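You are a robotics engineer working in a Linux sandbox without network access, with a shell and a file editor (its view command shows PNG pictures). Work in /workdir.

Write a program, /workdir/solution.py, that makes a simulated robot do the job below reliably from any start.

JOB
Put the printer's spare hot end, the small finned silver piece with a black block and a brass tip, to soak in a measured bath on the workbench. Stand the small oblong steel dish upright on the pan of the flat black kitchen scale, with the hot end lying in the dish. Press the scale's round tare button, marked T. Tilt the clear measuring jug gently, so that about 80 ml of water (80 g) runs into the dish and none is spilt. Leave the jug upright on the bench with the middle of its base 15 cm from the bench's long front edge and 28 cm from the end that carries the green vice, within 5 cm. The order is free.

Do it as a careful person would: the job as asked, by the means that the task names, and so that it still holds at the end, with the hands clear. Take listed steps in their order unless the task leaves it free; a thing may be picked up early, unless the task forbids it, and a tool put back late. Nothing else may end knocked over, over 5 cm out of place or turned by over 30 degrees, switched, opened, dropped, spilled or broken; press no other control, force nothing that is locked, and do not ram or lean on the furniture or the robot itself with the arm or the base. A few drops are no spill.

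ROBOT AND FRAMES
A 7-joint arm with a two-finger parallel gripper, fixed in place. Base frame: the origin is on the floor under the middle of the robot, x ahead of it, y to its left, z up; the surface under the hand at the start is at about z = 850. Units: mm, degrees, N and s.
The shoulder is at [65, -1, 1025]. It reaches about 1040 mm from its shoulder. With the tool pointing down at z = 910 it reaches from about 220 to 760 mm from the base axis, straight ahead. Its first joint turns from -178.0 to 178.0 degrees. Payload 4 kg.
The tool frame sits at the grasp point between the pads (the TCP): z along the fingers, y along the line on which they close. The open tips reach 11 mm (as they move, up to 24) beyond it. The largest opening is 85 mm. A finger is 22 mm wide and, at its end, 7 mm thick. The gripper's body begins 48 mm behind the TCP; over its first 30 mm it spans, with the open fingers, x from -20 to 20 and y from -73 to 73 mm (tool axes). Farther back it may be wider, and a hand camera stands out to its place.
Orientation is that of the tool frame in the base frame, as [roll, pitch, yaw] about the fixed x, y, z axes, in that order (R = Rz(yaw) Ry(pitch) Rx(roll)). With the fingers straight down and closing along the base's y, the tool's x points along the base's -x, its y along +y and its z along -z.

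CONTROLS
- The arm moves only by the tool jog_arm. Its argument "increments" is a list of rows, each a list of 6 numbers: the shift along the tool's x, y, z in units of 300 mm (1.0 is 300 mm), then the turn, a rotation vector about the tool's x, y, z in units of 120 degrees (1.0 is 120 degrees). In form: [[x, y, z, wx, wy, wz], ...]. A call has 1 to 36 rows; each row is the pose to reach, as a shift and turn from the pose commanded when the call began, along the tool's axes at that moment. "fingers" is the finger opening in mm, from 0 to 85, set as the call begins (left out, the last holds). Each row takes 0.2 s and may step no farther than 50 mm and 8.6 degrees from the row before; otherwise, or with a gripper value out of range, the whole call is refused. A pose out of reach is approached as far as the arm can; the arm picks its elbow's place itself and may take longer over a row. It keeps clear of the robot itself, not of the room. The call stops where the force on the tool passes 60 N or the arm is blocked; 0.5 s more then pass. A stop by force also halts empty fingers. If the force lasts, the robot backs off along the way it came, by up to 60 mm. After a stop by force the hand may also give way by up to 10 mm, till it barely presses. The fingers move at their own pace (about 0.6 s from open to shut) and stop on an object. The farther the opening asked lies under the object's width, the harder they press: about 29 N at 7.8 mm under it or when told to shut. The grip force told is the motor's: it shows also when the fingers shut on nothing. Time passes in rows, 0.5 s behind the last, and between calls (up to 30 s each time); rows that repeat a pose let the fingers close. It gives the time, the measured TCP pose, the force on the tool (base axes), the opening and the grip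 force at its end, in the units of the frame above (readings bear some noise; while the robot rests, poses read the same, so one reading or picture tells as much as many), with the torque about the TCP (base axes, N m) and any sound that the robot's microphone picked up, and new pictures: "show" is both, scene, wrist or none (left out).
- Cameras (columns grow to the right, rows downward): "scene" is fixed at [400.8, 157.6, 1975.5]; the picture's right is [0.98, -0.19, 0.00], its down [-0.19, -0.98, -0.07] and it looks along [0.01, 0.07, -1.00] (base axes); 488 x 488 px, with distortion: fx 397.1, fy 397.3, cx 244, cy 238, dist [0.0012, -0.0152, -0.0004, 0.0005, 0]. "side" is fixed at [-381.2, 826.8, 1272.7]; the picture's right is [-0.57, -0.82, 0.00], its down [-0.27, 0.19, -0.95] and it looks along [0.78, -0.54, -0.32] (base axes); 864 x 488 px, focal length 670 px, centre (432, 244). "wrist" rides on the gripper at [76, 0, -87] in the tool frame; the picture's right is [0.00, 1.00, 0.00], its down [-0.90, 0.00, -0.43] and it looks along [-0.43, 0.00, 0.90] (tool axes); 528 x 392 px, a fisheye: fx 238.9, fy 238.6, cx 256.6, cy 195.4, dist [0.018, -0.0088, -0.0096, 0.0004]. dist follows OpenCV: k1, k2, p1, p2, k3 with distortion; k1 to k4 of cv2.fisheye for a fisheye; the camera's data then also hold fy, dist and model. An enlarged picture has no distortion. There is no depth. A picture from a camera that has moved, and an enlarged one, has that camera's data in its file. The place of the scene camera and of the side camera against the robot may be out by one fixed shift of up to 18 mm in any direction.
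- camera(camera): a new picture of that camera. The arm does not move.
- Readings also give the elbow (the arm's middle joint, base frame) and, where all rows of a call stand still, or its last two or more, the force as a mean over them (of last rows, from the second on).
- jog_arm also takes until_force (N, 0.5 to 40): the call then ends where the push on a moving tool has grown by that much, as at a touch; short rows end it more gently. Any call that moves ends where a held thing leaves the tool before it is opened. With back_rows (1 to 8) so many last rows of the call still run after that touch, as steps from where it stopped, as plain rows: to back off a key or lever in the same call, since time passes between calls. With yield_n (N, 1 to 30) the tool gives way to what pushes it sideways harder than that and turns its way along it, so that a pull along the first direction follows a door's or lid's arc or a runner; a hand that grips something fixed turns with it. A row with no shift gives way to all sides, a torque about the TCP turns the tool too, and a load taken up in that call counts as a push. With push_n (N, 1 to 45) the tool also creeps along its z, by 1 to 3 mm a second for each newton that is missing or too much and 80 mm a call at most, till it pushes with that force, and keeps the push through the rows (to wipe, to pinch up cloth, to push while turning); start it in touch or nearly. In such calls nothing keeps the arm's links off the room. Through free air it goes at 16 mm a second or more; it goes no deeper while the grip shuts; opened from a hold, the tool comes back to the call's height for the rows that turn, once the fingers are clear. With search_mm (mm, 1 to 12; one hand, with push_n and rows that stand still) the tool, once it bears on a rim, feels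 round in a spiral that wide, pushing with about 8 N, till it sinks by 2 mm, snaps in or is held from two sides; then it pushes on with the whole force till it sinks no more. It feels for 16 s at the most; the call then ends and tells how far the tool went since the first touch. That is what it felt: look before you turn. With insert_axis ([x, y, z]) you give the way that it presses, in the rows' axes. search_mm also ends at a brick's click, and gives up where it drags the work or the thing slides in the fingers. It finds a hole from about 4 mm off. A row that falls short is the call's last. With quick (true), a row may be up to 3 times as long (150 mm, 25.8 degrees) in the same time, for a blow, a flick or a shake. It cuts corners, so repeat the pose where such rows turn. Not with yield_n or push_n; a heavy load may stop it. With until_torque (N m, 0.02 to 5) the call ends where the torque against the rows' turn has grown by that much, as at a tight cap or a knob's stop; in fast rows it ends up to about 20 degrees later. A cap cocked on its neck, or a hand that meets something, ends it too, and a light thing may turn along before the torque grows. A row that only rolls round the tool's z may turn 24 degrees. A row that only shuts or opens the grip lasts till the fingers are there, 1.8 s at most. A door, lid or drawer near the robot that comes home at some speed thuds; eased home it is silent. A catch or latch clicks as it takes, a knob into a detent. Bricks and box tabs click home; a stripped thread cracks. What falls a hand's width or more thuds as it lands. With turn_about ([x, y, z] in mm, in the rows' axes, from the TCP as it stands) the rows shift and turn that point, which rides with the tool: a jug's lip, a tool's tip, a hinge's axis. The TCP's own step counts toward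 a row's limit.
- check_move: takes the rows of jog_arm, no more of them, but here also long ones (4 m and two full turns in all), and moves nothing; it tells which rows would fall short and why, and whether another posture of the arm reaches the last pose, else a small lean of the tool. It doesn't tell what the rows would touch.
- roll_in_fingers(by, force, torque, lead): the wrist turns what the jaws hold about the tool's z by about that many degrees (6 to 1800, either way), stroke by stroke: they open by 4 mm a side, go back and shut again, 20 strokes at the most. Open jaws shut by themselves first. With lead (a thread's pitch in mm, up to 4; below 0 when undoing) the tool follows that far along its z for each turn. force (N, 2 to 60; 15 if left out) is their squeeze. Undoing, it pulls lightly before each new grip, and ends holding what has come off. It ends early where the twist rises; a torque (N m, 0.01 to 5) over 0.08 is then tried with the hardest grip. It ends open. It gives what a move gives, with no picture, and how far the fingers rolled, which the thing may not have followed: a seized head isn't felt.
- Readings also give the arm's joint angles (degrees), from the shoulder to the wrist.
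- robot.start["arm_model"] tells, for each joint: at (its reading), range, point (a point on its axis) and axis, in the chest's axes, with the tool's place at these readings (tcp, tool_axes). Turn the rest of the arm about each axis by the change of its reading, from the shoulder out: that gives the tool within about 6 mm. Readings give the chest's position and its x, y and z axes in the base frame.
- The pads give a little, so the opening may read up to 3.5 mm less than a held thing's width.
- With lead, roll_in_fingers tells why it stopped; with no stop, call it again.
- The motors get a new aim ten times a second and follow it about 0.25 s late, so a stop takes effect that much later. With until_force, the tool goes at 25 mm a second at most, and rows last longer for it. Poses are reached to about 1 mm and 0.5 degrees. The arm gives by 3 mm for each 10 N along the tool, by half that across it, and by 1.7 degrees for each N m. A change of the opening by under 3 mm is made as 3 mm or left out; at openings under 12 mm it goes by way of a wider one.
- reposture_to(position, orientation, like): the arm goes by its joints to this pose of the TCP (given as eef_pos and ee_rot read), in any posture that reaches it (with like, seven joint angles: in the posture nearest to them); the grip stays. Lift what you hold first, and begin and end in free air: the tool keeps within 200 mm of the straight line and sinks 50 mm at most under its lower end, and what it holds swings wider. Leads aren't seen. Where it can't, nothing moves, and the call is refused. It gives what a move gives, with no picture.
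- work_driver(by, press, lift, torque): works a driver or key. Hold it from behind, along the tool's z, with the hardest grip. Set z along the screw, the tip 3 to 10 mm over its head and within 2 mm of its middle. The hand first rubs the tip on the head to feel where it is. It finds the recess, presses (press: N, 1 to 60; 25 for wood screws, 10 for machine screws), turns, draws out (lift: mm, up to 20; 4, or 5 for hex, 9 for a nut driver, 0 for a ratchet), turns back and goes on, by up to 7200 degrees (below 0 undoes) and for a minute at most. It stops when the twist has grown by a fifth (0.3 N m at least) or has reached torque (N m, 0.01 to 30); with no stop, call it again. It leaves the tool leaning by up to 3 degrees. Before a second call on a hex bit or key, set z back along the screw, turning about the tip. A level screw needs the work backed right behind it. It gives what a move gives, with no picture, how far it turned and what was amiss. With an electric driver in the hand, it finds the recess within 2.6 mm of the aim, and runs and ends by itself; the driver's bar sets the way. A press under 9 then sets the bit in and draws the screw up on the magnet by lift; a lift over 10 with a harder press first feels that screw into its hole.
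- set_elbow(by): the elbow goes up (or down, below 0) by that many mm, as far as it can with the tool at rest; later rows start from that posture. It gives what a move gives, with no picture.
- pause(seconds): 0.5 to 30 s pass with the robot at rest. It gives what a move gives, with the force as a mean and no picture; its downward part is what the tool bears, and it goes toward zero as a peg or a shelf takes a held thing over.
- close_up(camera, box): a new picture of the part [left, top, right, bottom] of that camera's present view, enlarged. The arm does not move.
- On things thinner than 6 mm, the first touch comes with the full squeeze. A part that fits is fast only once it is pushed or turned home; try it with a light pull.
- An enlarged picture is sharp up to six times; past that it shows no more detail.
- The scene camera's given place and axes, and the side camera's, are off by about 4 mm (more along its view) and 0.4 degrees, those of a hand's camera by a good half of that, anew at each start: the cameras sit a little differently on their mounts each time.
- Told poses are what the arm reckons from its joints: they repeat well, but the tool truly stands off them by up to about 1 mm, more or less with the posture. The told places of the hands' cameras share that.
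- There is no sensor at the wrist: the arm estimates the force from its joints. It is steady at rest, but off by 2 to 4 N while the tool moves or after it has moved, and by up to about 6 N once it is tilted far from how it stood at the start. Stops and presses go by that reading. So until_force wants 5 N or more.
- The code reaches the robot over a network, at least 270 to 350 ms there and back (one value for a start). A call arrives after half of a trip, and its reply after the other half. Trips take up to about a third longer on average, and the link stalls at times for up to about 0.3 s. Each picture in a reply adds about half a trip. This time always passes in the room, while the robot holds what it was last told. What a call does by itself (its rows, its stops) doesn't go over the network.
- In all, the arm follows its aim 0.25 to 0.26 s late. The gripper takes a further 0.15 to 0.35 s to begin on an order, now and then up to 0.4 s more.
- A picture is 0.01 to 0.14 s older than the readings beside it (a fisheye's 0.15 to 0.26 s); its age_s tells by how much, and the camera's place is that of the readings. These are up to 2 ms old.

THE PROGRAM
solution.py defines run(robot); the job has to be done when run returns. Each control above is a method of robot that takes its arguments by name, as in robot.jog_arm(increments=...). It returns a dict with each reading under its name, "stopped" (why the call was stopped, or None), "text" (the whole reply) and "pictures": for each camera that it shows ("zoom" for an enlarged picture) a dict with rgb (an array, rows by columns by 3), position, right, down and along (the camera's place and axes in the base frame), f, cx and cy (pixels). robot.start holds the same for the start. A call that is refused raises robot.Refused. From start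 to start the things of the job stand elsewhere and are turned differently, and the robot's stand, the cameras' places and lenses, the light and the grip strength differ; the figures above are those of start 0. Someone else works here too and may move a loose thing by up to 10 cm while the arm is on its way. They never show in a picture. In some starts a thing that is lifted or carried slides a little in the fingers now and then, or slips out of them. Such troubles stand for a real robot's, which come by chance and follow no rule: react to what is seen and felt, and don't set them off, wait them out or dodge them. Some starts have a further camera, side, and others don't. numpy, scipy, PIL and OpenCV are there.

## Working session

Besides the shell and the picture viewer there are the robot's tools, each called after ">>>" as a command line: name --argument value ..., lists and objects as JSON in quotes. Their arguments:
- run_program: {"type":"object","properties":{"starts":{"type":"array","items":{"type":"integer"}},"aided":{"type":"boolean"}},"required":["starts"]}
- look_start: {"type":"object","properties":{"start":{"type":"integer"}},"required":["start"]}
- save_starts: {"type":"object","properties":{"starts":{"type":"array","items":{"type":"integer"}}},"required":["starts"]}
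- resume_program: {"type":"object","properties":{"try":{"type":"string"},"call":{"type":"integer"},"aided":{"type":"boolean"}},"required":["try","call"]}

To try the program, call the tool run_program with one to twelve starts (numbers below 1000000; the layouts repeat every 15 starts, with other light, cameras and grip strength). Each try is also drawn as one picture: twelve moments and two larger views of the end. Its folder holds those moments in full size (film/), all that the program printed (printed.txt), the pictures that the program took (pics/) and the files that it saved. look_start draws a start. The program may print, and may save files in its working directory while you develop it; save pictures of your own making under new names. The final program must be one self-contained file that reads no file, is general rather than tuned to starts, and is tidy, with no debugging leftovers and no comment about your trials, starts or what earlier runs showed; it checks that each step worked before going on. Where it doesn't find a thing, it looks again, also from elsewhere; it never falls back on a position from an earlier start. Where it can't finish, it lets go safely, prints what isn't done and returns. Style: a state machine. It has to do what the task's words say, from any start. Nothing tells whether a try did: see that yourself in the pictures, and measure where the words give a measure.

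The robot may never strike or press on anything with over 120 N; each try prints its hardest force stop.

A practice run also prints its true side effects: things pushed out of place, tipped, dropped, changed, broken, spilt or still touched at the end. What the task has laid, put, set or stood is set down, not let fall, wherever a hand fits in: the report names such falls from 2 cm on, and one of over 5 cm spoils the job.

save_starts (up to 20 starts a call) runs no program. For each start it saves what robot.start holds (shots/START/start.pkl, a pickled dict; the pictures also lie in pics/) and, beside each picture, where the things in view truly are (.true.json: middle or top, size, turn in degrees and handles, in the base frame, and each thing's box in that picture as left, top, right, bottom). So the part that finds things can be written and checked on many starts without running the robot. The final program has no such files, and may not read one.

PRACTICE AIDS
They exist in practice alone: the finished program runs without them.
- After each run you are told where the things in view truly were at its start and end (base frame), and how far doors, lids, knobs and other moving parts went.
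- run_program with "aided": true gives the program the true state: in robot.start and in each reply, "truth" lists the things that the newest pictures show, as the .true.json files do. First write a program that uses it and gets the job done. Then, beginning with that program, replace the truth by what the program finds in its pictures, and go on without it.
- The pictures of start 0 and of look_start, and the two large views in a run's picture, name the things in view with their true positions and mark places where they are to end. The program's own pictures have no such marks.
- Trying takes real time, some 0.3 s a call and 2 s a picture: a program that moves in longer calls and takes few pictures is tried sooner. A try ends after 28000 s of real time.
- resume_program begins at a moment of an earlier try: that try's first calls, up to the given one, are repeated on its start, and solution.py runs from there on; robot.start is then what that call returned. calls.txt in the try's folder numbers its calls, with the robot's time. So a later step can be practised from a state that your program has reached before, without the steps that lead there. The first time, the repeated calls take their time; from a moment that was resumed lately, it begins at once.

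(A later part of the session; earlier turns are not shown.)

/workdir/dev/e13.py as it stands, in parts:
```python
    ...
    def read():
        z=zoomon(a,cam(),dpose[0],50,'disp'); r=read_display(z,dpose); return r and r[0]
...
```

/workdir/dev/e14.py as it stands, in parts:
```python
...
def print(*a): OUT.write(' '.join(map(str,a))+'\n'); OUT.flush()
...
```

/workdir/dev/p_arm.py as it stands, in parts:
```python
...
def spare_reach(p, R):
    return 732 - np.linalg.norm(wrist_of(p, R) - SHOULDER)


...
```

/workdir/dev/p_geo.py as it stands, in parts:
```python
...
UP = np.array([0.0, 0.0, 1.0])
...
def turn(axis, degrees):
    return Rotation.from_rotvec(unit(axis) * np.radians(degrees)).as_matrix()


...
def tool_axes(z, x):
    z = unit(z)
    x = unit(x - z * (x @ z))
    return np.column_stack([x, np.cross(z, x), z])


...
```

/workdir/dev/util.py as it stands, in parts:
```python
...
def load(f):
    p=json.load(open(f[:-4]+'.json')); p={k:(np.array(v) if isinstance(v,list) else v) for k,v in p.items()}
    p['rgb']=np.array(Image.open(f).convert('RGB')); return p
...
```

```bash
cd /workdir/runs; for r in 004_start5 005_start5 008_start10 009_start11 012_start11 013_start11; do echo "##### $r"; cut -c1-190 $r/printed.txt | grep -v "^force\|^eef\|^ee_\|^chest\|^elbow\|^joint\|^moment\|^finger\|^time" | head -42; done
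```

```text
##### 004_start5
ik [-20.86  24.44  -9.59 109.81  89.99 -46.9  -52.43] 0.0034890207619661406
repost t 9.5 p [644.3, 105.1, 1059.8] err [ 0.68 -0.11 -0.46] rerr [-0.04  0.1  -0.17] F [-0.3, 1.6, -0.4] M [-0.1, 0.13, -0.3] gap 85.1 0.1 q [-20.9, 24.6, -9.7, 109.8, 89.7, -46.9, -52.0] 
pre t 11.5 p [662.7, 124.7, 987.4] err [-0.15  0.27 -0.18] rerr [ 0.06  0.   -0.17] F [0.0, -0.3, 0.3] M [0.22, 0.07, -0.08] gap 36.3 0.0 q [-18.2, 34.1, -10.8, 111.4, 77.7, -44.7, -36.0] el
in t 14.0 p [705.5, 165.8, 960.5] err [ 0.36 -0.93  0.81] rerr [ 0.19  0.1  -0.04] F [-0.8, -3.8, -0.2] M [0.27, -0.16, 0.08] gap 36.1 0.0 q [-12.5, 40.6, -12.0, 104.9, 72.1, -40.4, -33.5] e
grip t 16.5 p [703.8, 169.4, 959.5] err [-1.34  2.67 -0.19] rerr [0.69 0.22 0.84] F [-2.5, 0.9, 0.3] M [0.5, 0.43, 0.03] gap 10.3 22.5 q [-12.4, 40.8, -12.3, 105.0, 72.1, -40.5, -34.2] elb [
  JUG grip {'name': 'measuring jug', 'centre': [653.0, 233.0, 922.0], 'size': [173.0, 120.0, 145.0], 'yaw': -41.0, 'tilt': 0, 'foot_top_z': [850.0, 995.0], 'handles': [[714.0, 181.0, 930.0]]
lift t 20.5 p [705.8, 166.1, 1019.4] err [ 0.66 -0.63 -0.29] rerr [-0.15  0.   -0.21] F [-0.6, 0.6, -11.8] M [-0.28, -0.65, -0.33] gap 14.1 23.1 q [-13.1, 34.1, -13.2, 102.6, 81.2, -37.6, -4
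  JUG lift {'name': 'measuring jug', 'centre': [658.0, 222.0, 967.0], 'size': [173.0, 120.0, 145.0], 'yaw': -39.0, 'tilt': 11, 'foot_top_z': [876.0, 1057.0], 'handles': [[719.0, 174.0, 989.0
wait t 30.1 p [705.7, 166.2, 1019.2] err [ 0.56 -0.53 -0.49] rerr [-0.15 -0.1  -0.21] F [-0.4, 0.7, -11.7] M [-0.29, -0.64, -0.31] gap 14.1 22.4 q [-13.1, 34.1, -13.2, 102.6, 81.1, -37.6, -4
  JUG wait {'name': 'measuring jug', 'centre': [658.0, 222.0, 966.0], 'size': [173.0, 120.0, 145.0], 'yaw': -39.0, 'tilt': 11, 'foot_top_z': [876.0, 1057.0], 'handles': [[719.0, 174.0, 989.0
down t 34.5 p [706.2, 164.7, 961.8] err [ 1.06 -2.03  2.11] rerr [0.46 0.33 1.17] F [0.7, -2.3, -1.7] M [0.13, 0.07, -0.24] gap 9.9 22.3 q [-13.3, 40.8, -12.9, 104.6, 72.7, -40.3, -34.9] elb
  JUG free {'name': 'measuring jug', 'centre': [650.0, 230.0, 922.0], 'size': [173.0, 120.0, 145.0], 'yaw': -44.0, 'tilt': 0, 'foot_top_z': [850.0, 995.0], 'handles': [[708.0, 174.0, 930.0]]
pre t 41.8 p [659.5, 123.9, 956.8] err [ 0.1  -0.08  0.7 ] rerr [ 0.1  -0.1  -0.04] F [0.1, 0.4, -1.9] M [0.29, 0.12, -0.26] gap 35.6 0.1 q [-22.9, 51.8, -12.5, 116.5, 62.6, -70.4, -6.2] elb
in t 44.2 p [706.2, 168.7, 950.6] err [ 0.31 -1.78  0.25] rerr [ 0.2  -0.1   0.06] F [-0.9, -3.4, -0.6] M [0.24, 0.17, -0.11] gap 35.2 0.1 q [-16.8, 54.6, -14.7, 108.8, 57.3, -65.2, -7.9] el
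grip t 47.0 p [705.4, 171.2, 950.4] err [-0.49  0.72  0.05] rerr [ 0.23 -0.04  0.76] F [-0.6, 0.6, -0.8] M [0.45, 0.37, -0.09] gap 9.9 22.9 q [-16.7, 54.6, -15.0, 108.9, 56.9, -65.2, -8.2] e
  JUG grip {'name': 'measuring jug', 'centre': [651.0, 231.0, 922.0], 'size': [173.0, 120.0, 145.0], 'yaw': -43.0, 'tilt': 0, 'foot_top_z': [850.0, 995.0], 'handles': [[710.0, 177.0, 930.0]]
lift t 51.0 p [706.3, 170.0, 1010.1] err [ 0.41 -0.48 -0.25] rerr [ 0.09  0.21 -0.28] F [-0.8, -0.6, -11.8] M [-0.16, -0.61, -0.32] gap 16.1 22.9 q [-17.7, 46.9, -16.3, 109.3, 58.3, -61.2, -
  JUG lift {'name': 'measuring jug', 'centre': [659.0, 220.0, 957.0], 'size': [173.0, 120.0, 145.0], 'yaw': -41.0, 'tilt': 18, 'foot_top_z': [861.0, 1054.0], 'handles': [[715.0, 171.0, 989.0
wait t 60.6 p [706.4, 170.6, 1009.7] err [ 0.51  0.12 -0.65] rerr [ 0.09 -0.2  -0.12] F [0.0, -0.9, -11.4] M [-0.05, -0.59, -0.07] gap 16.1 22.6 q [-17.6, 46.6, -16.3, 109.3, 58.4, -60.7, -1
  JUG wait {'name': 'measuring jug', 'centre': [659.0, 219.0, 957.0], 'size': [173.0, 120.0, 145.0], 'yaw': -41.0, 'tilt': 18, 'foot_top_z': [860.0, 1053.0], 'handles': [[715.0, 171.0, 988.0
down t 65.1 p [707.0, 169.4, 954.2] err [ 1.11 -1.08  3.85] rerr [0.08 0.1  1.74] F [1.3, -2.3, 1.8] M [0.21, 0.48, -0.18] gap 9.7 22.5 q [-16.6, 54.2, -14.6, 108.8, 57.0, -65.2, -9.9] elb [
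  JUG free {'name': 'measuring jug', 'centre': [648.0, 230.0, 922.0], 'size': [173.0, 120.0, 145.0], 'yaw': -43.0, 'tilt': 0, 'foot_top_z': [850.0, 995.0], 'handles': [[707.0, 175.0, 930.0]]
pre t 73.7 p [673.3, 139.5, 999.9] err [0.59 0.21 0.4 ] rerr [ 0.13 -0.2   0.07] F [-0.3, -0.9, -1.2] M [0.22, -0.14, -0.05] gap 36.3 0.0 q [1.8, 28.2, 5.5, 95.9, 118.7, -39.5, -88.7] elb [2
in t 76.2 p [706.9, 170.0, 953.7] err [ 1.19 -2.29  0.87] rerr [0.36 0.1  0.14] F [0.1, -4.4, 1.0] M [0.27, 0.14, 0.23] gap 36.1 0.1 q [3.6, 35.7, 3.3, 92.3, 114.1, -34.7, -85.5] elb [306.0,
grip t 78.6 p [704.8, 175.1, 953.7] err [-0.91  2.81  0.87] rerr [ 0.84 -0.1  -0.14] F [-1.6, -0.3, 2.0] M [0.36, 0.32, 0.25] gap 9.9 22.9 q [4.0, 35.7, 3.3, 92.2, 114.4, -35.0, -85.8] elb [
  JUG grip {'name': 'measuring jug', 'centre': [659.0, 243.0, 922.0], 'size': [173.0, 120.0, 145.0], 'yaw': -41.0, 'tilt': 0, 'foot_top_z': [850.0, 995.0], 'handles': [[719.0, 191.0, 930.0]]
lift t 82.6 p [705.3, 171.3, 1013.7] err [-0.41 -0.99  0.87] rerr [ 0.3 -0.  -0. ] F [0.0, -1.3, -7.3] M [-0.09, 0.0, 0.04] gap 11.7 22.7 q [7.2, 31.0, 8.5, 88.2, 121.7, -41.0, -96.8] elb [2
  JUG lift {'name': 'measuring jug', 'centre': [690.0, 239.0, 943.0], 'size': [173.0, 120.0, 145.0], 'yaw': -60.0, 'tilt': 30, 'foot_top_z': [828.0, 1058.0], 'handles': [[726.0, 181.0, 986.0
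wait t 92.3 p [705.1, 171.4, 1013.7] err [-0.61 -0.89  0.87] rerr [ 0.3 -0.  -0. ] F [0.6, -2.4, -5.5] M [-0.04, -0.09, 0.01] gap 11.7 22.9 q [7.1, 31.0, 8.5, 88.2, 121.6, -40.9, -96.7] elb 
  JUG wait {'name': 'measuring jug', 'centre': [690.0, 239.0, 943.0], 'size': [173.0, 120.0, 145.0], 'yaw': -60.0, 'tilt': 30, 'foot_top_z': [828.0, 1058.0], 'handles': [[726.0, 181.0, 986.0
STOP stopped in row 12: the held thing left the tool; the commanded pose is now the measured one
down t 96.5 p [705.6, 173.4, 953.2] err [0. 0. 0.] rerr [0. 0. 0.] F [-0.2, -0.6, 0.6] M [0.12, 0.25, 0.19] gap 0.0 18.4 q [4.8, 35.5, 4.4, 92.7, 113.3, -34.5, -85.0] elb [305.0, 15.1, 1367.
  JUG free {'name': 'measuring jug', 'centre': [680.0, 257.0, 922.0], 'size': [173.0, 120.0, 145.0], 'yaw': -47.0, 'tilt': 0, 'foot_top_z': [850.0, 995.0], 'handles': [[734.0, 198.0, 930.0]]
##### 005_start5
===== 35 20 12
ik [14.61 23.03 -2.02 75.22 -0.3  61.52 -6.84] 0.13245397946150628
repost t 6.1 p [617.8, 166.6, 1076.1] err [ 0.02 -0.56 -0.7 ] rerr [0.09 0.05 0.14] F [0.1, -0.1, 0.1] M [0.07, 0.18, 0.05] gap 85.1 0.1 q [15.3, 22.9, -0.7, 75.5, -1.2, 61.3, -6.2] elb [220
pre t 7.9 p [630.3, 171.8, 1039.5] err [-0.57  0.05  0.22] rerr [ 0.13 -0.16  0.06] F [1.1, -1.5, -0.5] M [0.12, 0.42, 0.13] gap 30.4 0.0 q [15.5, 25.9, -0.7, 77.6, -1.1, 56.5, -6.4] elb [23
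in t 10.1 p [651.0, 178.7, 983.0] err [0.51 0.06 0.  ] rerr [ 0.13 -0.26  0.06] F [-0.8, -1.3, 0.6] M [0.23, -0.05, -0.03] gap 30.4 0.0 q [15.6, 31.1, -0.8, 79.6, -1.0, 49.2, -6.3] elb [271.
grip t 12.7 p [649.8, 180.7, 983.8] err [-0.69  2.06  0.8 ] rerr [ 0.09 -0.17 -0.13] F [-2.0, 0.9, 0.6] M [0.15, -0.01, 0.04] gap 5.3 21.4 q [15.8, 31.0, -0.8, 79.7, -1.0, 49.2, -6.4] elb [2
  JUG grip [[653.0, 225.0, 923.0], -48.0, 0, [[706.0, 165.0, 930.0]]]
lift t 16.5 p [650.6, 178.4, 1041.9] err [ 0.11 -0.24 -1.1 ] rerr [-0.31 -0.07 -0.14] F [-0.2, 0.3, -11.7] M [-0.52, -0.06, -0.15] gap 5.5 22.4 q [16.0, 28.6, -0.5, 72.7, -0.6, 58.5, -6.7] e
  JUG lift [[654.0, 220.0, 978.0], -47.0, 4, [[709.0, 162.0, 991.0]]]
wait t 26.0 p [650.6, 178.4, 1042.0] err [ 0.11 -0.24 -1.  ] rerr [-0.31 -0.07 -0.14] F [-0.2, 0.3, -11.8] M [-0.53, -0.05, -0.14] gap 5.5 21.7 q [16.0, 28.6, -0.5, 72.7, -0.6, 58.5, -6.7] e
  JUG wait [[654.0, 220.0, 978.0], -47.0, 4, [[709.0, 162.0, 991.0]]]
tilt t 30.5 p [650.7, 177.8, 1062.5] err [ 0.21 -0.84 -0.5 ] rerr [ 0.02 -0.2  -0.21] F [0.4, -1.1, -10.6] M [-0.14, 0.0, 0.0] gap 5.5 21.6 q [34.3, 23.7, 10.3, 84.1, 23.9, 46.4, -25.3] elb 
  JUG tilt [[672.0, 203.0, 993.0], -47.0, 25, [[720.0, 152.0, 1034.0]]]
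wait t 40.0 p [650.6, 178.3, 1062.4] err [ 0.11 -0.34 -0.6 ] rerr [ 0.02 -0.2  -0.21] F [0.3, -0.5, -10.5] M [-0.11, 0.1, -0.01] gap 5.5 22.1 q [34.3, 23.7, 10.3, 84.1, 23.8, 46.4, -25.2] el
  JUG wait [[672.0, 203.0, 993.0], -47.0, 25, [[720.0, 152.0, 1034.0]]]
back t 44.5 p [649.9, 178.9, 1043.2] err [-0.59  0.26  0.2 ] rerr [-0.21  0.03 -0.14] F [-0.6, -0.8, -9.5] M [-0.49, 0.09, -0.11] gap 5.5 22.2 q [15.9, 28.5, -0.6, 72.7, -0.6, 58.5, -6.7] el
  JUG back [[654.0, 221.0, 980.0], -47.0, 4, [[709.0, 162.0, 992.0]]]
down t 48.4 p [650.7, 178.1, 987.0] err [ 0.21 -0.54  4.  ] rerr [ 0.56 -0.05  0.24] F [1.1, -3.1, -1.4] M [-0.01, 0.19, 0.12] gap 5.5 22.2 q [15.1, 30.8, -1.1, 79.6, -1.5, 49.4, -6.0] elb [
  JUG free [[654.0, 221.0, 922.0], -47.0, 0, [[709.0, 162.0, 930.0]]]
===== 60 10 14
pre t 56.9 p [616.5, 175.3, 1039.9] err [-0.44 -0.09 -0.08] rerr [ 0.11 -0.08 -0.  ] F [1.4, -0.4, 0.3] M [0.17, 0.31, -0.02] gap 29.9 0.1 q [22.6, 31.0, 6.7, 66.6, -0.9, 72.3, -34.2] elb [2
in t 59.2 p [627.9, 175.9, 980.9] err [-0.03  0.17 -0.1 ] rerr [ 0.13 -0.09 -0.1 ] F [0.1, -0.8, 2.1] M [-0.03, 0.21, 0.18] gap 29.9 0.0 q [22.2, 34.3, 6.5, 71.8, -1.1, 63.8, -33.9] elb [282
grip t 61.9 p [627.6, 177.0, 981.3] err [-0.33  1.27  0.3 ] rerr [ 0.04 -0.19 -0.19] F [-0.1, 1.8, 0.1] M [0.07, 0.15, 0.2] gap 3.5 19.9 q [22.3, 34.4, 6.5, 71.5, -1.1, 64.2, -34.0] elb [283
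  JUG grip [[655.0, 219.0, 923.0], -50.0, 0, [[707.0, 157.0, 930.0]]]
lift t 65.8 p [628.0, 175.3, 1040.6] err [ 0.07 -0.43 -0.4 ] rerr [ 0.03  0.11 -0.11] F [-0.4, -0.8, -10.4] M [-0.23, 0.41, 0.04] gap 4.0 20.3 q [22.1, 32.5, 6.7, 63.8, -0.9, 73.5, -33.8] el
  JUG lift [[655.0, 217.0, 982.0], -50.0, 0, [[707.0, 156.0, 989.0]]]
wait t 75.2 p [627.9, 175.5, 1040.5] err [-0.03 -0.23 -0.5 ] rerr [ 0.03  0.11 -0.11] F [-0.5, -0.7, -10.7] M [-0.26, 0.39, 0.03] gap 4.0 20.0 q [22.2, 32.5, 6.7, 63.8, -0.9, 73.5, -33.8] el
  JUG wait [[655.0, 217.0, 981.0], -50.0, 0, [[707.0, 156.0, 989.0]]]
tilt t 79.7 p [627.7, 175.7, 1061.1] err [-0.23 -0.03  0.1 ] rerr [-0.09 -0.32 -0.06] F [0.8, -0.7, -10.6] M [-0.14, 0.44, 0.13] gap 4.4 20.7 q [39.1, 27.7, 14.9, 75.3, 20.2, 62.2, -49.6] el
  JUG tilt [[671.0, 201.0, 1002.0], -50.0, 22, [[717.0, 146.0, 1039.0]]]
wait t 89.1 p [627.8, 175.5, 1060.9] err [-0.13 -0.23 -0.1 ] rerr [-0.09 -0.32 -0.06] F [0.8, -0.7, -10.7] M [-0.17, 0.41, 0.14] gap 4.4 19.9 q [39.1, 27.7, 14.9, 75.3, 20.2, 62.1, -49.6] el
  JUG wait [[671.0, 201.0, 1002.0], -50.0, 22, [[717.0, 146.0, 1039.0]]]
back t 93.1 p [627.8, 175.6, 1040.5] err [-0.13 -0.13 -0.5 ] rerr [-0.11 -0.08  0.1 ] F [0.3, -0.3, -8.5] M [-0.48, 0.16, 0.02] gap 4.0 20.4 q [22.2, 32.7, 6.8, 63.6, -0.8, 73.8, -34.1] elb 
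  JUG back [[655.0, 217.0, 981.0], -50.0, 0, [[707.0, 156.0, 989.0]]]
down t 97.0 p [627.9, 175.2, 981.6] err [-0.03 -0.53  0.6 ] rerr [-0.01 -0.08  0.1 ] F [1.0, 0.0, -6.1] M [-0.41, 0.5, 0.08] gap 4.0 19.9 q [22.1, 34.3, 6.5, 71.7, -1.1, 64.1, -34.1] elb [28
  JUG free [[656.0, 217.0, 922.0], -50.0, 0, [[707.0, 155.0, 930.0]]]
===== 90 0 16
pre t 104.2 p [600.6, 187.6, 1039.4] err [ 0.11 -0.44  0.51] rerr [0.06 0.11 0.09] F [1.3, -0.1, 0.4] M [0.1, 0.15, -0.03] gap 29.9 0.1 q [24.4, 34.9, 12.3, 59.4, -8.4, 83.1, -63.8] elb [283
in t 106.5 p [603.5, 190.2, 979.4] err [ 0.26 -0.16  0.4 ] rerr [ 0.06  0.1  -0.01] F [0.0, 0.5, 1.6] M [-0.21, 0.02, 0.12] gap 29.9 0.0 q [24.6, 36.9, 11.8, 67.0, -8.8, 73.7, -63.1] elb [29
grip t 109.0 p [603.3, 191.1, 979.4] err [0.06 0.74 0.4 ] rerr [ 0.16  0.09 -0.11] F [0.0, 2.4, 0.3] M [-0.03, 0.12, -0.01] gap 5.3 21.8 q [24.7, 36.8, 11.7, 67.0, -8.8, 73.6, -63.1] elb [29
  JUG grip [[655.0, 216.0, 922.0], -52.0, 0, [[705.0, 153.0, 930.0]]]
lift t 112.8 p [603.1, 190.1, 1038.7] err [-0.14 -0.26 -0.3 ] rerr [-0.04  0.01  0.1 ] F [-0.6, -0.1, -9.9] M [-0.29, 0.39, -0.16] gap 5.3 21.2 q [24.3, 35.5, 12.1, 58.4, -8.5, 83.7, -63.9] 
##### 008_start10
['stopped', 'text', 'time', 'eef_pos', 'ee_rot', 'force', 'moment', 'finger_gap', 'finger_force', 'joint angles', 'elbow', "joints allow a turn about the tool's z of", 'chest position', 'che
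{'name': 'measuring jug', 'centre': [286.0, 600.0, 1003.0], 'size': [173.0, 120.0, 145.0], 'yaw': -41.0, 'tilt': 0, 'foot_top_z': [931.0, 1076.0], 'handles': [[347.0, 548.0, 1011.0]]}
32 t 102.9 p [258.3, 576.9, 1029.6] err [-0.37 -0.24 -0.11] rerr [-0.09 -0.25 -0.23] F [0.8, 1.7, -5.5] M [-0.19, 0.83, -0.4] gap 4.8 25.2 q [97.2, 53.8, 9.6, 48.0, 44.0, 96.1, -85.5] elb [2
48.5 t 109.5 p [257.4, 577.4, 1028.7] err [ 0.26 -0.45  0.2 ] rerr [-0.13 -0.06 -0.25] F [0.6, 2.8, -5.8] M [-0.42, 0.69, -0.54] gap 4.8 24.8 q [97.9, 54.7, 10.1, 47.7, 44.8, 96.6, -85.6] el
48.5 109.5 ([311.0, 607.0, 981.0], 48, -24.0)
50.0 t 116.5 p [255.5, 578.1, 1027.3] err [-0.07 -0.48  0.12] rerr [-0.03  0.17 -0.09] F [0.0, 1.8, -5.5] M [-0.33, 0.55, -0.42] gap 4.8 24.7 q [98.6, 55.5, 10.7, 47.6, 45.7, 97.0, -86.2] el
50.0 116.5 ([310.0, 607.0, 981.0], 50, -24.0)
51.5 t 123.6 p [253.4, 579.0, 1026.1] err [-0.56 -0.33  0.33] rerr [-0.19  0.2  -0.29] F [0.0, 2.1, -5.1] M [-0.25, 0.61, -0.43] gap 4.8 24.8 q [99.2, 56.6, 11.2, 47.1, 46.4, 97.7, -86.1] el
51.5 123.6 ([310.0, 608.0, 981.0], 52, -24.0)
53.0 t 130.8 p [252.3, 579.7, 1024.6] err [-0.   -0.4   0.34] rerr [ 0.06 -0.12 -0.29] F [-0.5, 2.6, -4.5] M [-0.3, 0.59, -0.54] gap 4.8 25.4 q [99.7, 57.3, 11.6, 46.8, 46.9, 98.1, -86.2] el
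53.0 130.8 ([309.0, 608.0, 980.0], 53, -23.0)
54.5 t 137.9 p [250.7, 580.6, 1022.7] err [ 0.1  -0.3   0.04] rerr [ 0.01  0.1  -0.3 ] F [0.3, 2.4, -4.3] M [-0.27, 0.74, -0.63] gap 4.8 24.9 q [100.3, 58.3, 12.2, 46.4, 47.7, 98.6, -86.4] e
54.5 137.9 ([308.0, 608.0, 979.0], 54, -23.0)
56.0 t 145.0 p [248.7, 581.4, 1021.2] err [-0.16 -0.31  0.24] rerr [-0.13  0.31 -0.23] F [0.3, 2.0, -3.3] M [-0.2, 0.75, -0.59] gap 4.8 25.2 q [100.9, 59.3, 12.8, 46.1, 48.4, 99.1, -86.6] el
56.0 145.0 ([308.0, 608.0, 979.0], 56, -23.0)
57.5 t 152.2 p [247.1, 582.2, 1019.9] err [ 0.02 -0.34  0.73] rerr [ 0.14  0.02 -0.14] F [-0.6, 2.4, -4.9] M [-0.3, 0.43, -0.5] gap 4.8 24.8 q [101.4, 60.1, 13.2, 45.8, 48.9, 99.5, -86.9] el
57.5 152.2 ([307.0, 609.0, 979.0], 57, -24.0)
59.0 t 159.4 p [245.4, 583.1, 1017.4] err [ 0.14 -0.29  0.12] rerr [-0.07  0.22 -0.38] F [0.1, 2.4, -2.6] M [-0.25, 0.74, -0.58] gap 4.8 25.2 q [101.9, 61.4, 13.7, 45.2, 49.7, 100.3, -86.7] 
59.0 159.4 ([306.0, 609.0, 977.0], 59, -23.0)
##### 009_start11
dish t 21.9 p [585.0, 308.8, 883.6] err [ 0.24  0.07 -0.4 ] rerr [ 0.2 -0.2 -0.1] F [-0.4, -1.1, 2.4] M [0.21, -0.07, 0.01] gap 2.6 35.1 q [32.6, 48.2, 4.9, 62.6, -3.7, 69.1, -167.0] elb [32
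    steel dish [[623.0, 304.0, 864.0], -139.0, 0]
over pan t 28.5 p [248.3, 603.9, 961.6] err [-0.35 -0.35 -0.4 ] rerr [-0.1  0.2  0.2] F [1.1, -2.5, 0.2] M [0.36, 0.07, -0.09] gap 2.6 34.8 q [66.0, 51.0, -19.6, 44.7, 15.3, 86.3, -109.8] el
STOP stopped in row 5: the force on the tool changed by as much as was asked; the commanded pose now lies on the row's line, as far along as the tool got
set t 31.9 p [248.8, 604.5, 901.8] err [0. 0. 0.] rerr [0. 0. 0.] F [-0.8, -1.0, 3.7] M [0.22, -0.15, 0.03] gap 2.6 34.8 q [65.2, 52.8, -18.9, 52.4, 15.2, 76.7, -110.6] elb [205.1, 301.0, 12
    steel dish [[241.0, 642.0, 882.0], -30.0, 0]
hot end t 45.7 p [572.0, 230.9, 902.5] err [ 8.01 -0.77 21.5 ] rerr [1.18 4.21 0.46] F [0.1, -4.4, 28.3] M [-1.25, -1.51, -0.13] gap 0.0 32.1 q [18.2, 40.1, -14.0, 77.1, 14.1, 61.7, -74.7] e
    spare hot end [[550.0, 243.0, 861.0], 141.0, 0]
lay t 55.1 p [244.0, 639.2, 895.4] err [-0.46  0.2   0.4 ] rerr [-0.2  0.2 -0.4] F [0.4, -2.4, 3.7] M [0.23, -0.03, 0.08] gap 0.0 30.0 q [69.1, 58.6, -16.2, 40.3, 14.0, 82.6, -109.2] elb [19
open t 57.4 p [244.1, 639.3, 895.3] err [-0.36  0.3   0.3 ] rerr [-0.1  0.1 -0.4] F [0.3, -1.2, 4.5] M [0.27, 0.01, 0.07] gap 26.7 0.0 q [69.0, 58.6, -16.2, 40.5, 14.0, 82.4, -109.2] elb [19
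    spare hot end [[550.0, 243.0, 861.0], 141.0, 0]
    steel dish [[241.0, 641.0, 882.0], -30.0, 0]
    steel dish [[241.0, 640.0, 901.0], -30.0, 0]
    spare hot end [[550.0, 243.0, 861.0], 141.0, 0]
press t 65.7 p [206.2, 528.8, 892.1] err [ 0.2 -0.2  3.1] rerr [-0.1  0.2 -0.4] F [-0.6, -2.3, 7.6] M [0.2, -0.09, 0.17] gap 0.0 29.3 q [64.1, 41.7, -19.0, 77.0, 14.1, 63.7, -114.5] elb [187
jug t 77.8 p [666.3, 147.4, 978.8] err [0.61 2.24 1.8 ] rerr [ 0.08 -0.11 -0.39] F [-1.7, 1.7, 0.3] M [0.11, -0.12, 0.15] gap 5.0 38.4 q [6.1, 39.6, -16.2, 64.2, 13.0, 67.3, -32.7] elb [325.
    measuring jug [[689.0, 191.0, 922.0], -51.0, 0]
lift t 81.6 p [666.9, 146.1, 1048.0] err [1.21 0.94 1.  ] rerr [-0.14  0.   -0.3 ] F [-0.2, -1.5, -8.0] M [-0.24, -0.07, 0.01] gap 5.0 37.9 q [7.0, 38.1, -16.0, 54.0, 12.1, 78.7, -31.2] elb 
at pan t 91.4 p [297.0, 513.3, 1067.1] err [-0.57 -0.42 -0.9 ] rerr [-0.14  0.   -0.3 ] F [0.7, -2.1, -7.3] M [-0.01, 0.09, -0.02] gap 5.3 38.4 q [60.7, 33.5, -19.4, 59.2, 20.5, 85.3, -88.8]
    measuring jug [[318.0, 554.0, 1007.0], -45.0, 5]
##### 012_start11
{'name': 'measuring jug', 'centre': [318.0, 554.0, 1007.0], 'size': [173.0, 120.0, 145.0], 'yaw': -45.0, 'tilt': 5, 'foot_top_z': [926.0, 1087.0], 'handles': [[374.0, 498.0, 1019.0]]}
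{'name': 'measuring jug', 'centre': [325.0, 561.0, 1016.0], 'size': [173.0, 120.0, 145.0], 'yaw': -46.0, 'tilt': 8, 'foot_top_z': [931.0, 1101.0], 'handles': [[379.0, 503.0, 1028.0]]}
{'name': 'measuring jug', 'centre': [326.0, 547.0, 1006.0], 'size': [173.0, 120.0, 145.0], 'yaw': -46.0, 'tilt': 14, 'foot_top_z': [913.0, 1099.0], 'handles': [[380.0, 492.0, 1032.0]]}
{'name': 'measuring jug', 'centre': [311.0, 547.0, 1001.0], 'size': [173.0, 120.0, 145.0], 'yaw': -45.0, 'tilt': 13, 'foot_top_z': [912.0, 1090.0], 'handles': [[368.0, 492.0, 1013.0]]}
{'name': 'measuring jug', 'centre': [311.0, 562.0, 1011.0], 'size': [173.0, 120.0, 145.0], 'yaw': -45.0, 'tilt': 7, 'foot_top_z': [927.0, 1094.0], 'handles': [[368.0, 504.0, 1009.0]]}
[-4.77 -0.31 -0.47] [  1.93 -40.55  63.81] 0.6923319084561399
J [[0.825072138001751, 0.5441764990376956, 0.1520786145001863], [0.5628706615720477, -0.8150861477552305, -0.13715389195711433], [0.04932124729429276, 0.19876244522699776, -0.978805856609327
30 t 122.5 p [311.1, 548.6, 1036.3] err [ 0.74 -0.35  1.2 ] rerr [0.15 0.09 0.22] F [0.1, -1.7, -7.9] M [-0.29, 0.16, 0.11] gap 5.0 37.6 q [76.0, 40.7, -13.4, 60.2, 43.4, 85.1, -84.4] elb [1
30 122.5 ([345.0, 584.0, 978.0], 30, -29.0)
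##### 013_start11
44 t 127.3 p [298.7, 555.6, 1032.1] err [-0.61  0.52 -0.14] rerr [-0.06  0.16 -0.23] F [1.9, 0.1, -7.0] M [-0.3, 0.46, -0.14] gap 5.0 38.1 q [85.0, 46.7, -8.1, 57.6, 52.0, 91.8, -87.2] elb [
44 127.3 ([345.0, 584.0, 979.0], 44, -29.0)
45 129.9 ([345.0, 584.0, 979.0], 45, -29.0)
46 132.3 ([344.0, 584.0, 978.0], 46, -29.0)
47 134.8 ([345.0, 584.0, 978.0], 47, -29.0)
48 137.2 ([345.0, 584.0, 978.0], 48, -29.0)
49 139.7 ([344.0, 585.0, 978.0], 49, -29.0)
50 142.2 ([344.0, 585.0, 979.0], 50, -29.0)
51 144.6 ([343.0, 585.0, 978.0], 51, -29.0)
52 147.1 ([338.0, 587.0, 975.0], 44, -28.0)
53 149.6 ([337.0, 587.0, 975.0], 45, -28.0)
54 152.0 ([337.0, 588.0, 975.0], 46, -28.0)
54 155.5 ([337.0, 588.0, 975.0], 46, -28.0)
54 159.8 ([337.0, 588.0, 974.0], 46, -28.0)
```

```bash
cd /workdir/dev; cat s2.py; cat e13.py; cat util.py; cat ls_truth.py
```

```text
from util import *
exec(open('/workdir/dev/kin.py').read())
import itertools
half=[(20,23),(20,34),(33,34),(40,75),(53,84),(78,78),(198,150),(199,165),(183,200)]
poly=np.array([(257+a,195+b) for a,b in half]+[(257-a,195+b) for a,b in half[::-1]],np.float32)
def wristpic(p,R):
    return dict(position=p+R@[76,0,-87],right=R@[0,1,0],down=R@[-.902,0,-.432],along=R@[-.432,0,.902],f=238.9,fy=238.6,cx=256.6,cy=195.4,model='fisheye',dist=[.018,-.0088,-.0096,.0004])
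def grasp(az,lean,depth=18,tap=.08):
    # jug frame: x handle, z up; returns tool pose in it
    n=rot(Z,-az)@[1,0,0]; tg=np.cross(Z,n); up=Z*np.cos(tap)+n*np.sin(tap)
    h=n*(56-depth*.06)+Z*(145-depth); l=np.radians(lean)
    return h,frame(-up*np.cos(l)-tg*np.sin(l),tg)   # lean>0: top of hand toward the handle
def jugpose(dish,psi,th,back=0):
    e=rot(Z,psi)@U; Q=rot(np.cross(Z,e),-th)@rot(Z,psi-45); c,s=np.cos(np.radians(th)),np.sin(np.radians(th))
    L=dish+back*e; L[2]=890+143*c-22*s
    return L-Q@[-73,0,143],Q
st=pickle.load(open('/workdir/shots/0/start.pkl','rb')); K=Kin(st)
def reach(p,R,like):
    q,e=K.ik(p,R,np.array(like,float),pref=None); w=p-310*R[:,2]
    return e,np.linalg.norm(w-[65,0,1025]),q
if __name__=='__main__':
  for az,lean in [(90,0),(90,10),(100,0),(100,10),(110,0),(110,10),(120,0),(120,10),(130,0),(130,10),(100,20),(110,20),(90,30)]:
    h,G=grasp(az,lean); out=f'az {az} lean {lean} '
    ax=np.array([757,191,850.])-13.5*U; Q=rot(Z,-45)
    out+='pick %.0f '%reach(ax+Q@h,Q@G,[10,45,0,50,0,70,-120])[1]
    for psi,dv in [(0,0),(0,20),(-10,25),(10,0),(15,0)]:
        pan=np.array([206,677,868.]); disp=pan-104*V; dish=pan+dv*V; m=[]
        for th in (35,45,55):
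            o,Q=jugpose(dish.copy(),psi,th,-5); p,R=o+Q@h,Q@G; pic=wristpic(p,R)
            px=project(pic,[disp+a*U+b*V for a in (-22,0,22) for b in (-10,10)])
            m.append(int(-max(cv2.pointPolygonTest(poly,tuple(map(float,x)),True) for x in px)))
        o,Q=jugpose(dish.copy(),psi,60,-5); e,w,q=reach(o+Q@h,Q@G,[85,46,-8,57,52,91,-87])
        out+=f'| {psi},{dv}: {m} w{w:.0f} e{e:.0f} '
    o,Q=jugpose(dish.copy(),0,35); tip=o+Q@(h+G@[-11,-7,24]); lip=o+Q@[-73,0,143]
    print(out,'tip over lip %.0f'%(tip[2]-lip[2]))

def main(robot):
    a=Arm(robot); w=snap(a,'w'); mount={k:a.R.T@(w[k]-(a.p if k=='position' else 0)) for k in ('position','right','down','along')}
    def cam(): return dict(w,**{k:a.R@v+(a.p if k=='position' else 0) for k,v in mount.items()})
    sc=np.array([193,664,868.]); spot=sc+28*V; dpose=(sc-86*V,turn(UP,-45))
    h,G=rim_grasp(); J=G.T@by_vector([0,1,0]); b=-G.T@h
    def pose(th,extra=0):
        Q=turn(V,-th)@turn(UP,-45); c,s=np.cos(np.radians(th)),np.sin(np.radians(th))
        L=spot-5*U; L[2]=880+143*c-22*s+np.interp(th,[20,35],[30,0])+extra; R=Q@J.T
        return L-R@(b+J@[-74,0,143]),R
    def read():
        z=zoomon(a,cam(),dpose[0],50,'disp'); r=read_display(z,dpose); return r and r[0]
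    th=30; a.move(*pose(th)); m=0; q=0; t0=a.reply['time']; step=1.5
    while th<60:
        a.follow([pose(th+step*k/2) for k in (1,2)],start=pose(th)); th+=step
        t=a.reply['time']; r=read()
        if r is None: print('unread',th); step=0; continue
        q=(r-m)/(t-t0); m,t0=r,t
        print('th %.2f t %.1f m %d q %.1f'%(th,t,m,q),T['measuring jug']['tilt'])
        if m+q*2.1+.7>=79.5: break
        step=1.5 if m<2 else np.clip((87-m-4*q)/22*.5,-1,.9)
    a.follow([pose(th-k) for k in (1.5,4,6.5,8,9,9.5)],start=pose(th)); th-=9.5
    for i in range(2): robot.pause(seconds=1); print(read())
    say(a,'end'); snap(a,'w'); 
    a.follow([pose(x) for x in np.linspace(th,0,20)]); a.move(a.p-60*V+60*U); snap(a,'w')
    s=snap(a,'s','scene'); zoomon(a,s,spot,170,'sz','scene')
def run(robot):
    try: main(robot)
    finally: pickle.dump(LOG,open('log.pkl','wb'))
import json,glob,pickle,sys
sys.path.insert(0,'/workdir/dev')
from base import *
from PIL import Image
def load(f):
    p=json.load(open(f[:-4]+'.json')); p={k:(np.array(v) if isinstance(v,list) else v) for k,v in p.items()}
    p['rgb']=np.array(Image.open(f).convert('RGB')); return p
def things(s):
    th={}
    for f in glob.glob(f'/workdir/shots/{s}/pics/*.true.json'):
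        for t in json.load(open(f))['things']: th[t['name']]=t
    return th
def rays(pic,px):
    px=np.asarray(px,float); a=(px[...,0]-pic['cx'])/pic['f']; b=(px[...,1]-pic['cy'])/pic.get('fy',pic['f'])
    return a[...,None]*pic['right']+b[...,None]*pic['down']+pic['along']
def hit(pic,px,n,c):
    d=rays(pic,px); t=(c-pic['position']@n)/(d@n); return pic['position']+d*t[...,None]
import json,pickle,glob,sys
import numpy as np
for s in range(20):
    d=pickle.load(open(f'shots/{s}/start.pkl','rb'))
    th={}
    for f in glob.glob(f'shots/{s}/pics/*.true.json'):
        for t in json.load(open(f))['things']: th[t['name']]=t
    print('==',s,d['eef_pos'],d['ee_rot'],d['joint angles'],list(d['pictures']),d['pictures']['scene']['position'],d['pictures']['scene']['f'],d['chest position'], d['pictures'].get('side',{}).get('position'))
    for n in ['workbench','spare hot end','steel dish','measuring jug','kitchen scale','kitchen scale pan','kitchen scale tare button']:
        t=th.get(n)
        if t: print('   ',n,t.get('centre',t.get('top')),t.get('size'),t.get('yaw'),t.get('handles',''))
    print('    others',[n for n in th if n not in ['workbench','spare hot end','steel dish','measuring jug','kitchen scale','kitchen scale pan','kitchen scale tare button']])
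```

```bash
cd /workdir/dev; cat > s6.py <<'E'
exec(open('p_geo.py').read()); exec(open('p_arm.py').read())
import json,glob
U=np.array([1,-1,0])/2**.5; V=np.array([1,1,0])/2**.5
def rim_grasp(az=115,lean=32,depth=14,tap=.08):
    n=turn(UP,-az)@[1,0,0]; tg=np.cross(UP,n); up=UP*np.cos(tap)+n*np.sin(tap); l=np.radians(lean)
    return n*(56-depth*.06)+UP*(145-depth),tool_axes(-up*np.cos(l)-tg*np.sin(l),tg)
seen=set()
for s in range(15):
    th={}
    for f in glob.glob(f'/workdir/shots/{s}/pics/*.true.json'):
        for t in json.load(open(f))['things']: th[t['name']]=t
    w=np.array(th['workbench'].get('top',th['workbench'].get('centre')))
    print(s,np.round([w@U,w@V]),[(n,np.round([(np.array(th[n]['centre'])-w)@U,(np.array(th[n]['centre'])-w)@V]).tolist(),th[n]['yaw']+45) for n in ('steel dish','spare hot end') if n in th])
for cu,cv in [(-10,530),(40,530),(90,530),(40,580),(90,580),(-10,580)]:
  for az,lean,depth in [(115,32,14),(115,32,22),(115,25,26)]:
    h,G=rim_grasp(az,lean,depth); Q=turn(UP,-45); o=(cu+296.5)*U+(cv+90)*V+850*UP
    out=f'{cu},{cv} {az} {lean} {depth} pick {spare_reach(o+Q@h+45*UP,Q@G):.0f} pour'
    spot=(cu-323)*U+(cv+76+28)*V
    for t in (0,20,35,45,55,60,65,70):
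        Q=turn(V,-t)@turn(UP,-45); c,s=np.cos(np.radians(t)),np.sin(np.radians(t))
        L=spot-5*U; L[2]=880+143*c-22*s+np.interp(t,[20,35],[30,0])
        out+=' %.0f'%spare_reach(L+Q@(h-[-74,0,143]),Q@G)
    print(out)
E
python s6.py
```

```text
0 [ 40. 530.] [('steel dish', [185.0, 125.0], -94.0), ('spare hot end', [161.0, 11.0], -91.0)]
1 [-10. 530.] [('steel dish', [185.0, 125.0], -94.0), ('spare hot end', [180.0, 24.0], 221.0)]
2 [ 90. 581.] [('steel dish', [185.0, 124.0], -94.0), ('spare hot end', [170.0, 15.0], -110.0)]
3 [ 40. 580.] [('steel dish', [167.0, -105.0], 54.0), ('spare hot end', [194.0, 31.0], -60.0)]
4 [ 90. 581.] [('steel dish', [205.0, -91.0], 209.0), ('spare hot end', [194.0, 31.0], -60.0)]
5 [-10. 530.] [('steel dish', [185.0, 125.0], -94.0), ('spare hot end', [171.0, 17.0], -15.0)]
6 [ 40. 580.] [('steel dish', [115.0, -95.0], 191.0), ('spare hot end', [194.0, 31.0], -60.0)]
7 [-10. 530.] [('steel dish', [199.0, -107.0], 159.0), ('spare hot end', [194.0, 31.0], -60.0)]
8 [ 90. 530.] [('steel dish', [198.0, -92.0], -83.0), ('spare hot end', [190.0, 37.0], 80.0)]
9 [ 90. 530.] [('steel dish', [146.0, -104.0], 167.0), ('spare hot end', [193.0, 32.0], -60.0)]
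10 [-10. 530.] [('steel dish', [132.0, -103.0], 22.0), ('spare hot end', [194.0, 31.0], -60.0)]
11 [ 40. 530.] [('steel dish', [185.0, 125.0], -94.0), ('spare hot end', [177.0, 31.0], 186.0)]
12 [-10. 530.] [('steel dish', [88.0, -81.0], -5.0), ('spare hot end', [182.0, 40.0], -55.0)]
13 [ 40. 530.] [('steel dish', [204.0, -115.0], 216.0), ('spare hot end', [194.0, 31.0], -60.0)]
14 [ 40. 530.] [('steel dish', [185.0, 124.0], -94.0), ('spare hot end', [176.0, 12.0], -104.0)]
-10,530 115 32 14 pick 110 pour 169 113 88 63 39 27 16 4
-10,530 115 32 22 pick 113 pour 173 117 93 69 45 33 21 10
-10,530 115 25 26 pick 115 pour 145 90 67 44 21 10 -1 -12
40,530 115 32 14 pick 80 pour 184 134 115 94 73 62 52 41
40,530 115 32 22 pick 83 pour 188 139 120 99 78 68 57 47
40,530 115 25 26 pick 87 pour 162 114 96 76 56 46 36 25
90,530 115 32 14 pick 48 pour 195 153 140 122 104 95 86 76
90,530 115 32 22 pick 51 pour 199 157 145 127 110 101 91 82
90,530 115 25 26 pick 57 pour 175 134 122 105 88 79 71 61
40,580 115 32 14 pick 46 pour 143 96 78 58 38 28 18 7
40,580 115 32 22 pick 48 pour 146 100 83 63 43 33 23 13
40,580 115 25 26 pick 51 pour 120 76 59 39 21 11 1 -8
90,580 115 32 14 pick 15 pour 153 113 101 84 68 59 50 41
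90,580 115 32 22 pick 18 pour 156 117 106 89 73 64 55 46
90,580 115 25 26 pick 22 pour 133 95 83 67 51 43 35 26
-10,580 115 32 14 pick 74 pour 128 75 52 29 6 -5 -17 -28
-10,580 115 32 22 pick 77 pour 132 80 57 34 11 0 -11 -23
-10,580 115 25 26 pick 78 pour 104 53 31 9 -12 -23 -33 -44
```

```bash
cd /workdir/dev; cat > s7.py <<'E'
import json,glob,numpy as np
U=np.array([1,-1,0])/2**.5; V=np.array([1,1,0])/2**.5
D={}
for s in range(20):
    th={}
    for f in glob.glob(f'/workdir/shots/{s}/pics/*.true.json'):
        d={}
        for t in json.load(open(f))['things']:
            d.setdefault(t['name'],[]).append(t)
        for k,v in d.items():
            if len(v)>=len(th.get(k,[])): th[k]=v
    w=np.array(th['workbench'][0].get('top',th['workbench'][0].get('centre')))
    for n,ts in th.items():
      for t in ts:
        c=np.array(t.get('centre',t.get('top')))
        D.setdefault(n,[]).append([(c-w)@U,(c-w)@V,c[2]]+list(t.get('size',[0,0,0]))[:2]+[t.get('foot_top_z',[0,0])[1]])
for n,v in sorted(D.items(),key=lambda x:np.mean(np.array(x[1])[:,1])):
    v=np.array(v); print(f'{n:32s} n{len(v):3d} u {v[:,0].min():5.0f}..{v[:,0].max():5.0f} v {v[:,1].min():5.0f}..{v[:,1].max():5.0f} size {v[0,3]:.0f}x{v[0,4]:.0f} top {v[:,5].max():.0f}')
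E
python s7.py
```

```text
black wire end                   n  1 u  -106.. -106 v   -16..  -16 size 37x13 top 852
red wire end                     n  1 u   -16..  -16 v   -14..  -14 size 37x13 top 852
kitchen scale tare button        n 20 u  -269.. -267 v   -11..   -9 size 0x0 top 0
small bolt                       n 16 u  -195..  267 v   -24..   11 size 18x7 top 857
printed gear                     n  5 u   384..  385 v    -6..   -5 size 42x42 top 858
nail brush                       n 16 u    69..   71 v    -1..    1 size 95x36 top 884
workbench                        n 20 u     0..    0 v     0..    0 size 540x1360 top 0
steel dish                       n 20 u    88..  205 v  -115..  125 size 115x60 top 878
sponge                           n  1 u   532..  532 v     3..    3 size 0x0 top 0
spare hot end                    n 20 u   161..  194 v    11..   40 size 62x22 top 872
green circuit board              n 12 u  -126.. -124 v    45..   45 size 60x45 top 866
blue circuit board               n 15 u   -51..  -49 v    45..   46 size 60x45 top 866
felt applicator                  n  2 u   460..  460 v    49..   50 size 45x30 top 895
blue wire end                    n  4 u  -196.. -195 v    71..   71 size 37x13 top 852
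kitchen scale                    n  7 u  -324.. -322 v    76..   76 size 170x220 top 868
green battery cell               n  9 u    67..   68 v    89..   90 size 66x18 top 870
purple battery cell              n  8 u   117..  117 v    89..   90 size 66x18 top 870
measuring jug                    n 20 u   310..  310 v    89..   91 size 173x120 top 995
kitchen scale pan                n 20 u  -323.. -322 v    93..   94 size 146x140 top 0
solder wire dispenser            n  6 u    13..   13 v   115..  115 size 120x16 top 866
half printed block               n  5 u  -161.. -160 v   134..  135 size 40x40 top 867
soldering dial                   n  1 u   -24..  -24 v   190..  190 size 0x0 top 0
bath dial                        n  1 u   349..  349 v   194..  194 size 0x0 top 0
cordless soldering iron          n  5 u   -50..  -49 v   250..  251 size 28x28 top 1124
```

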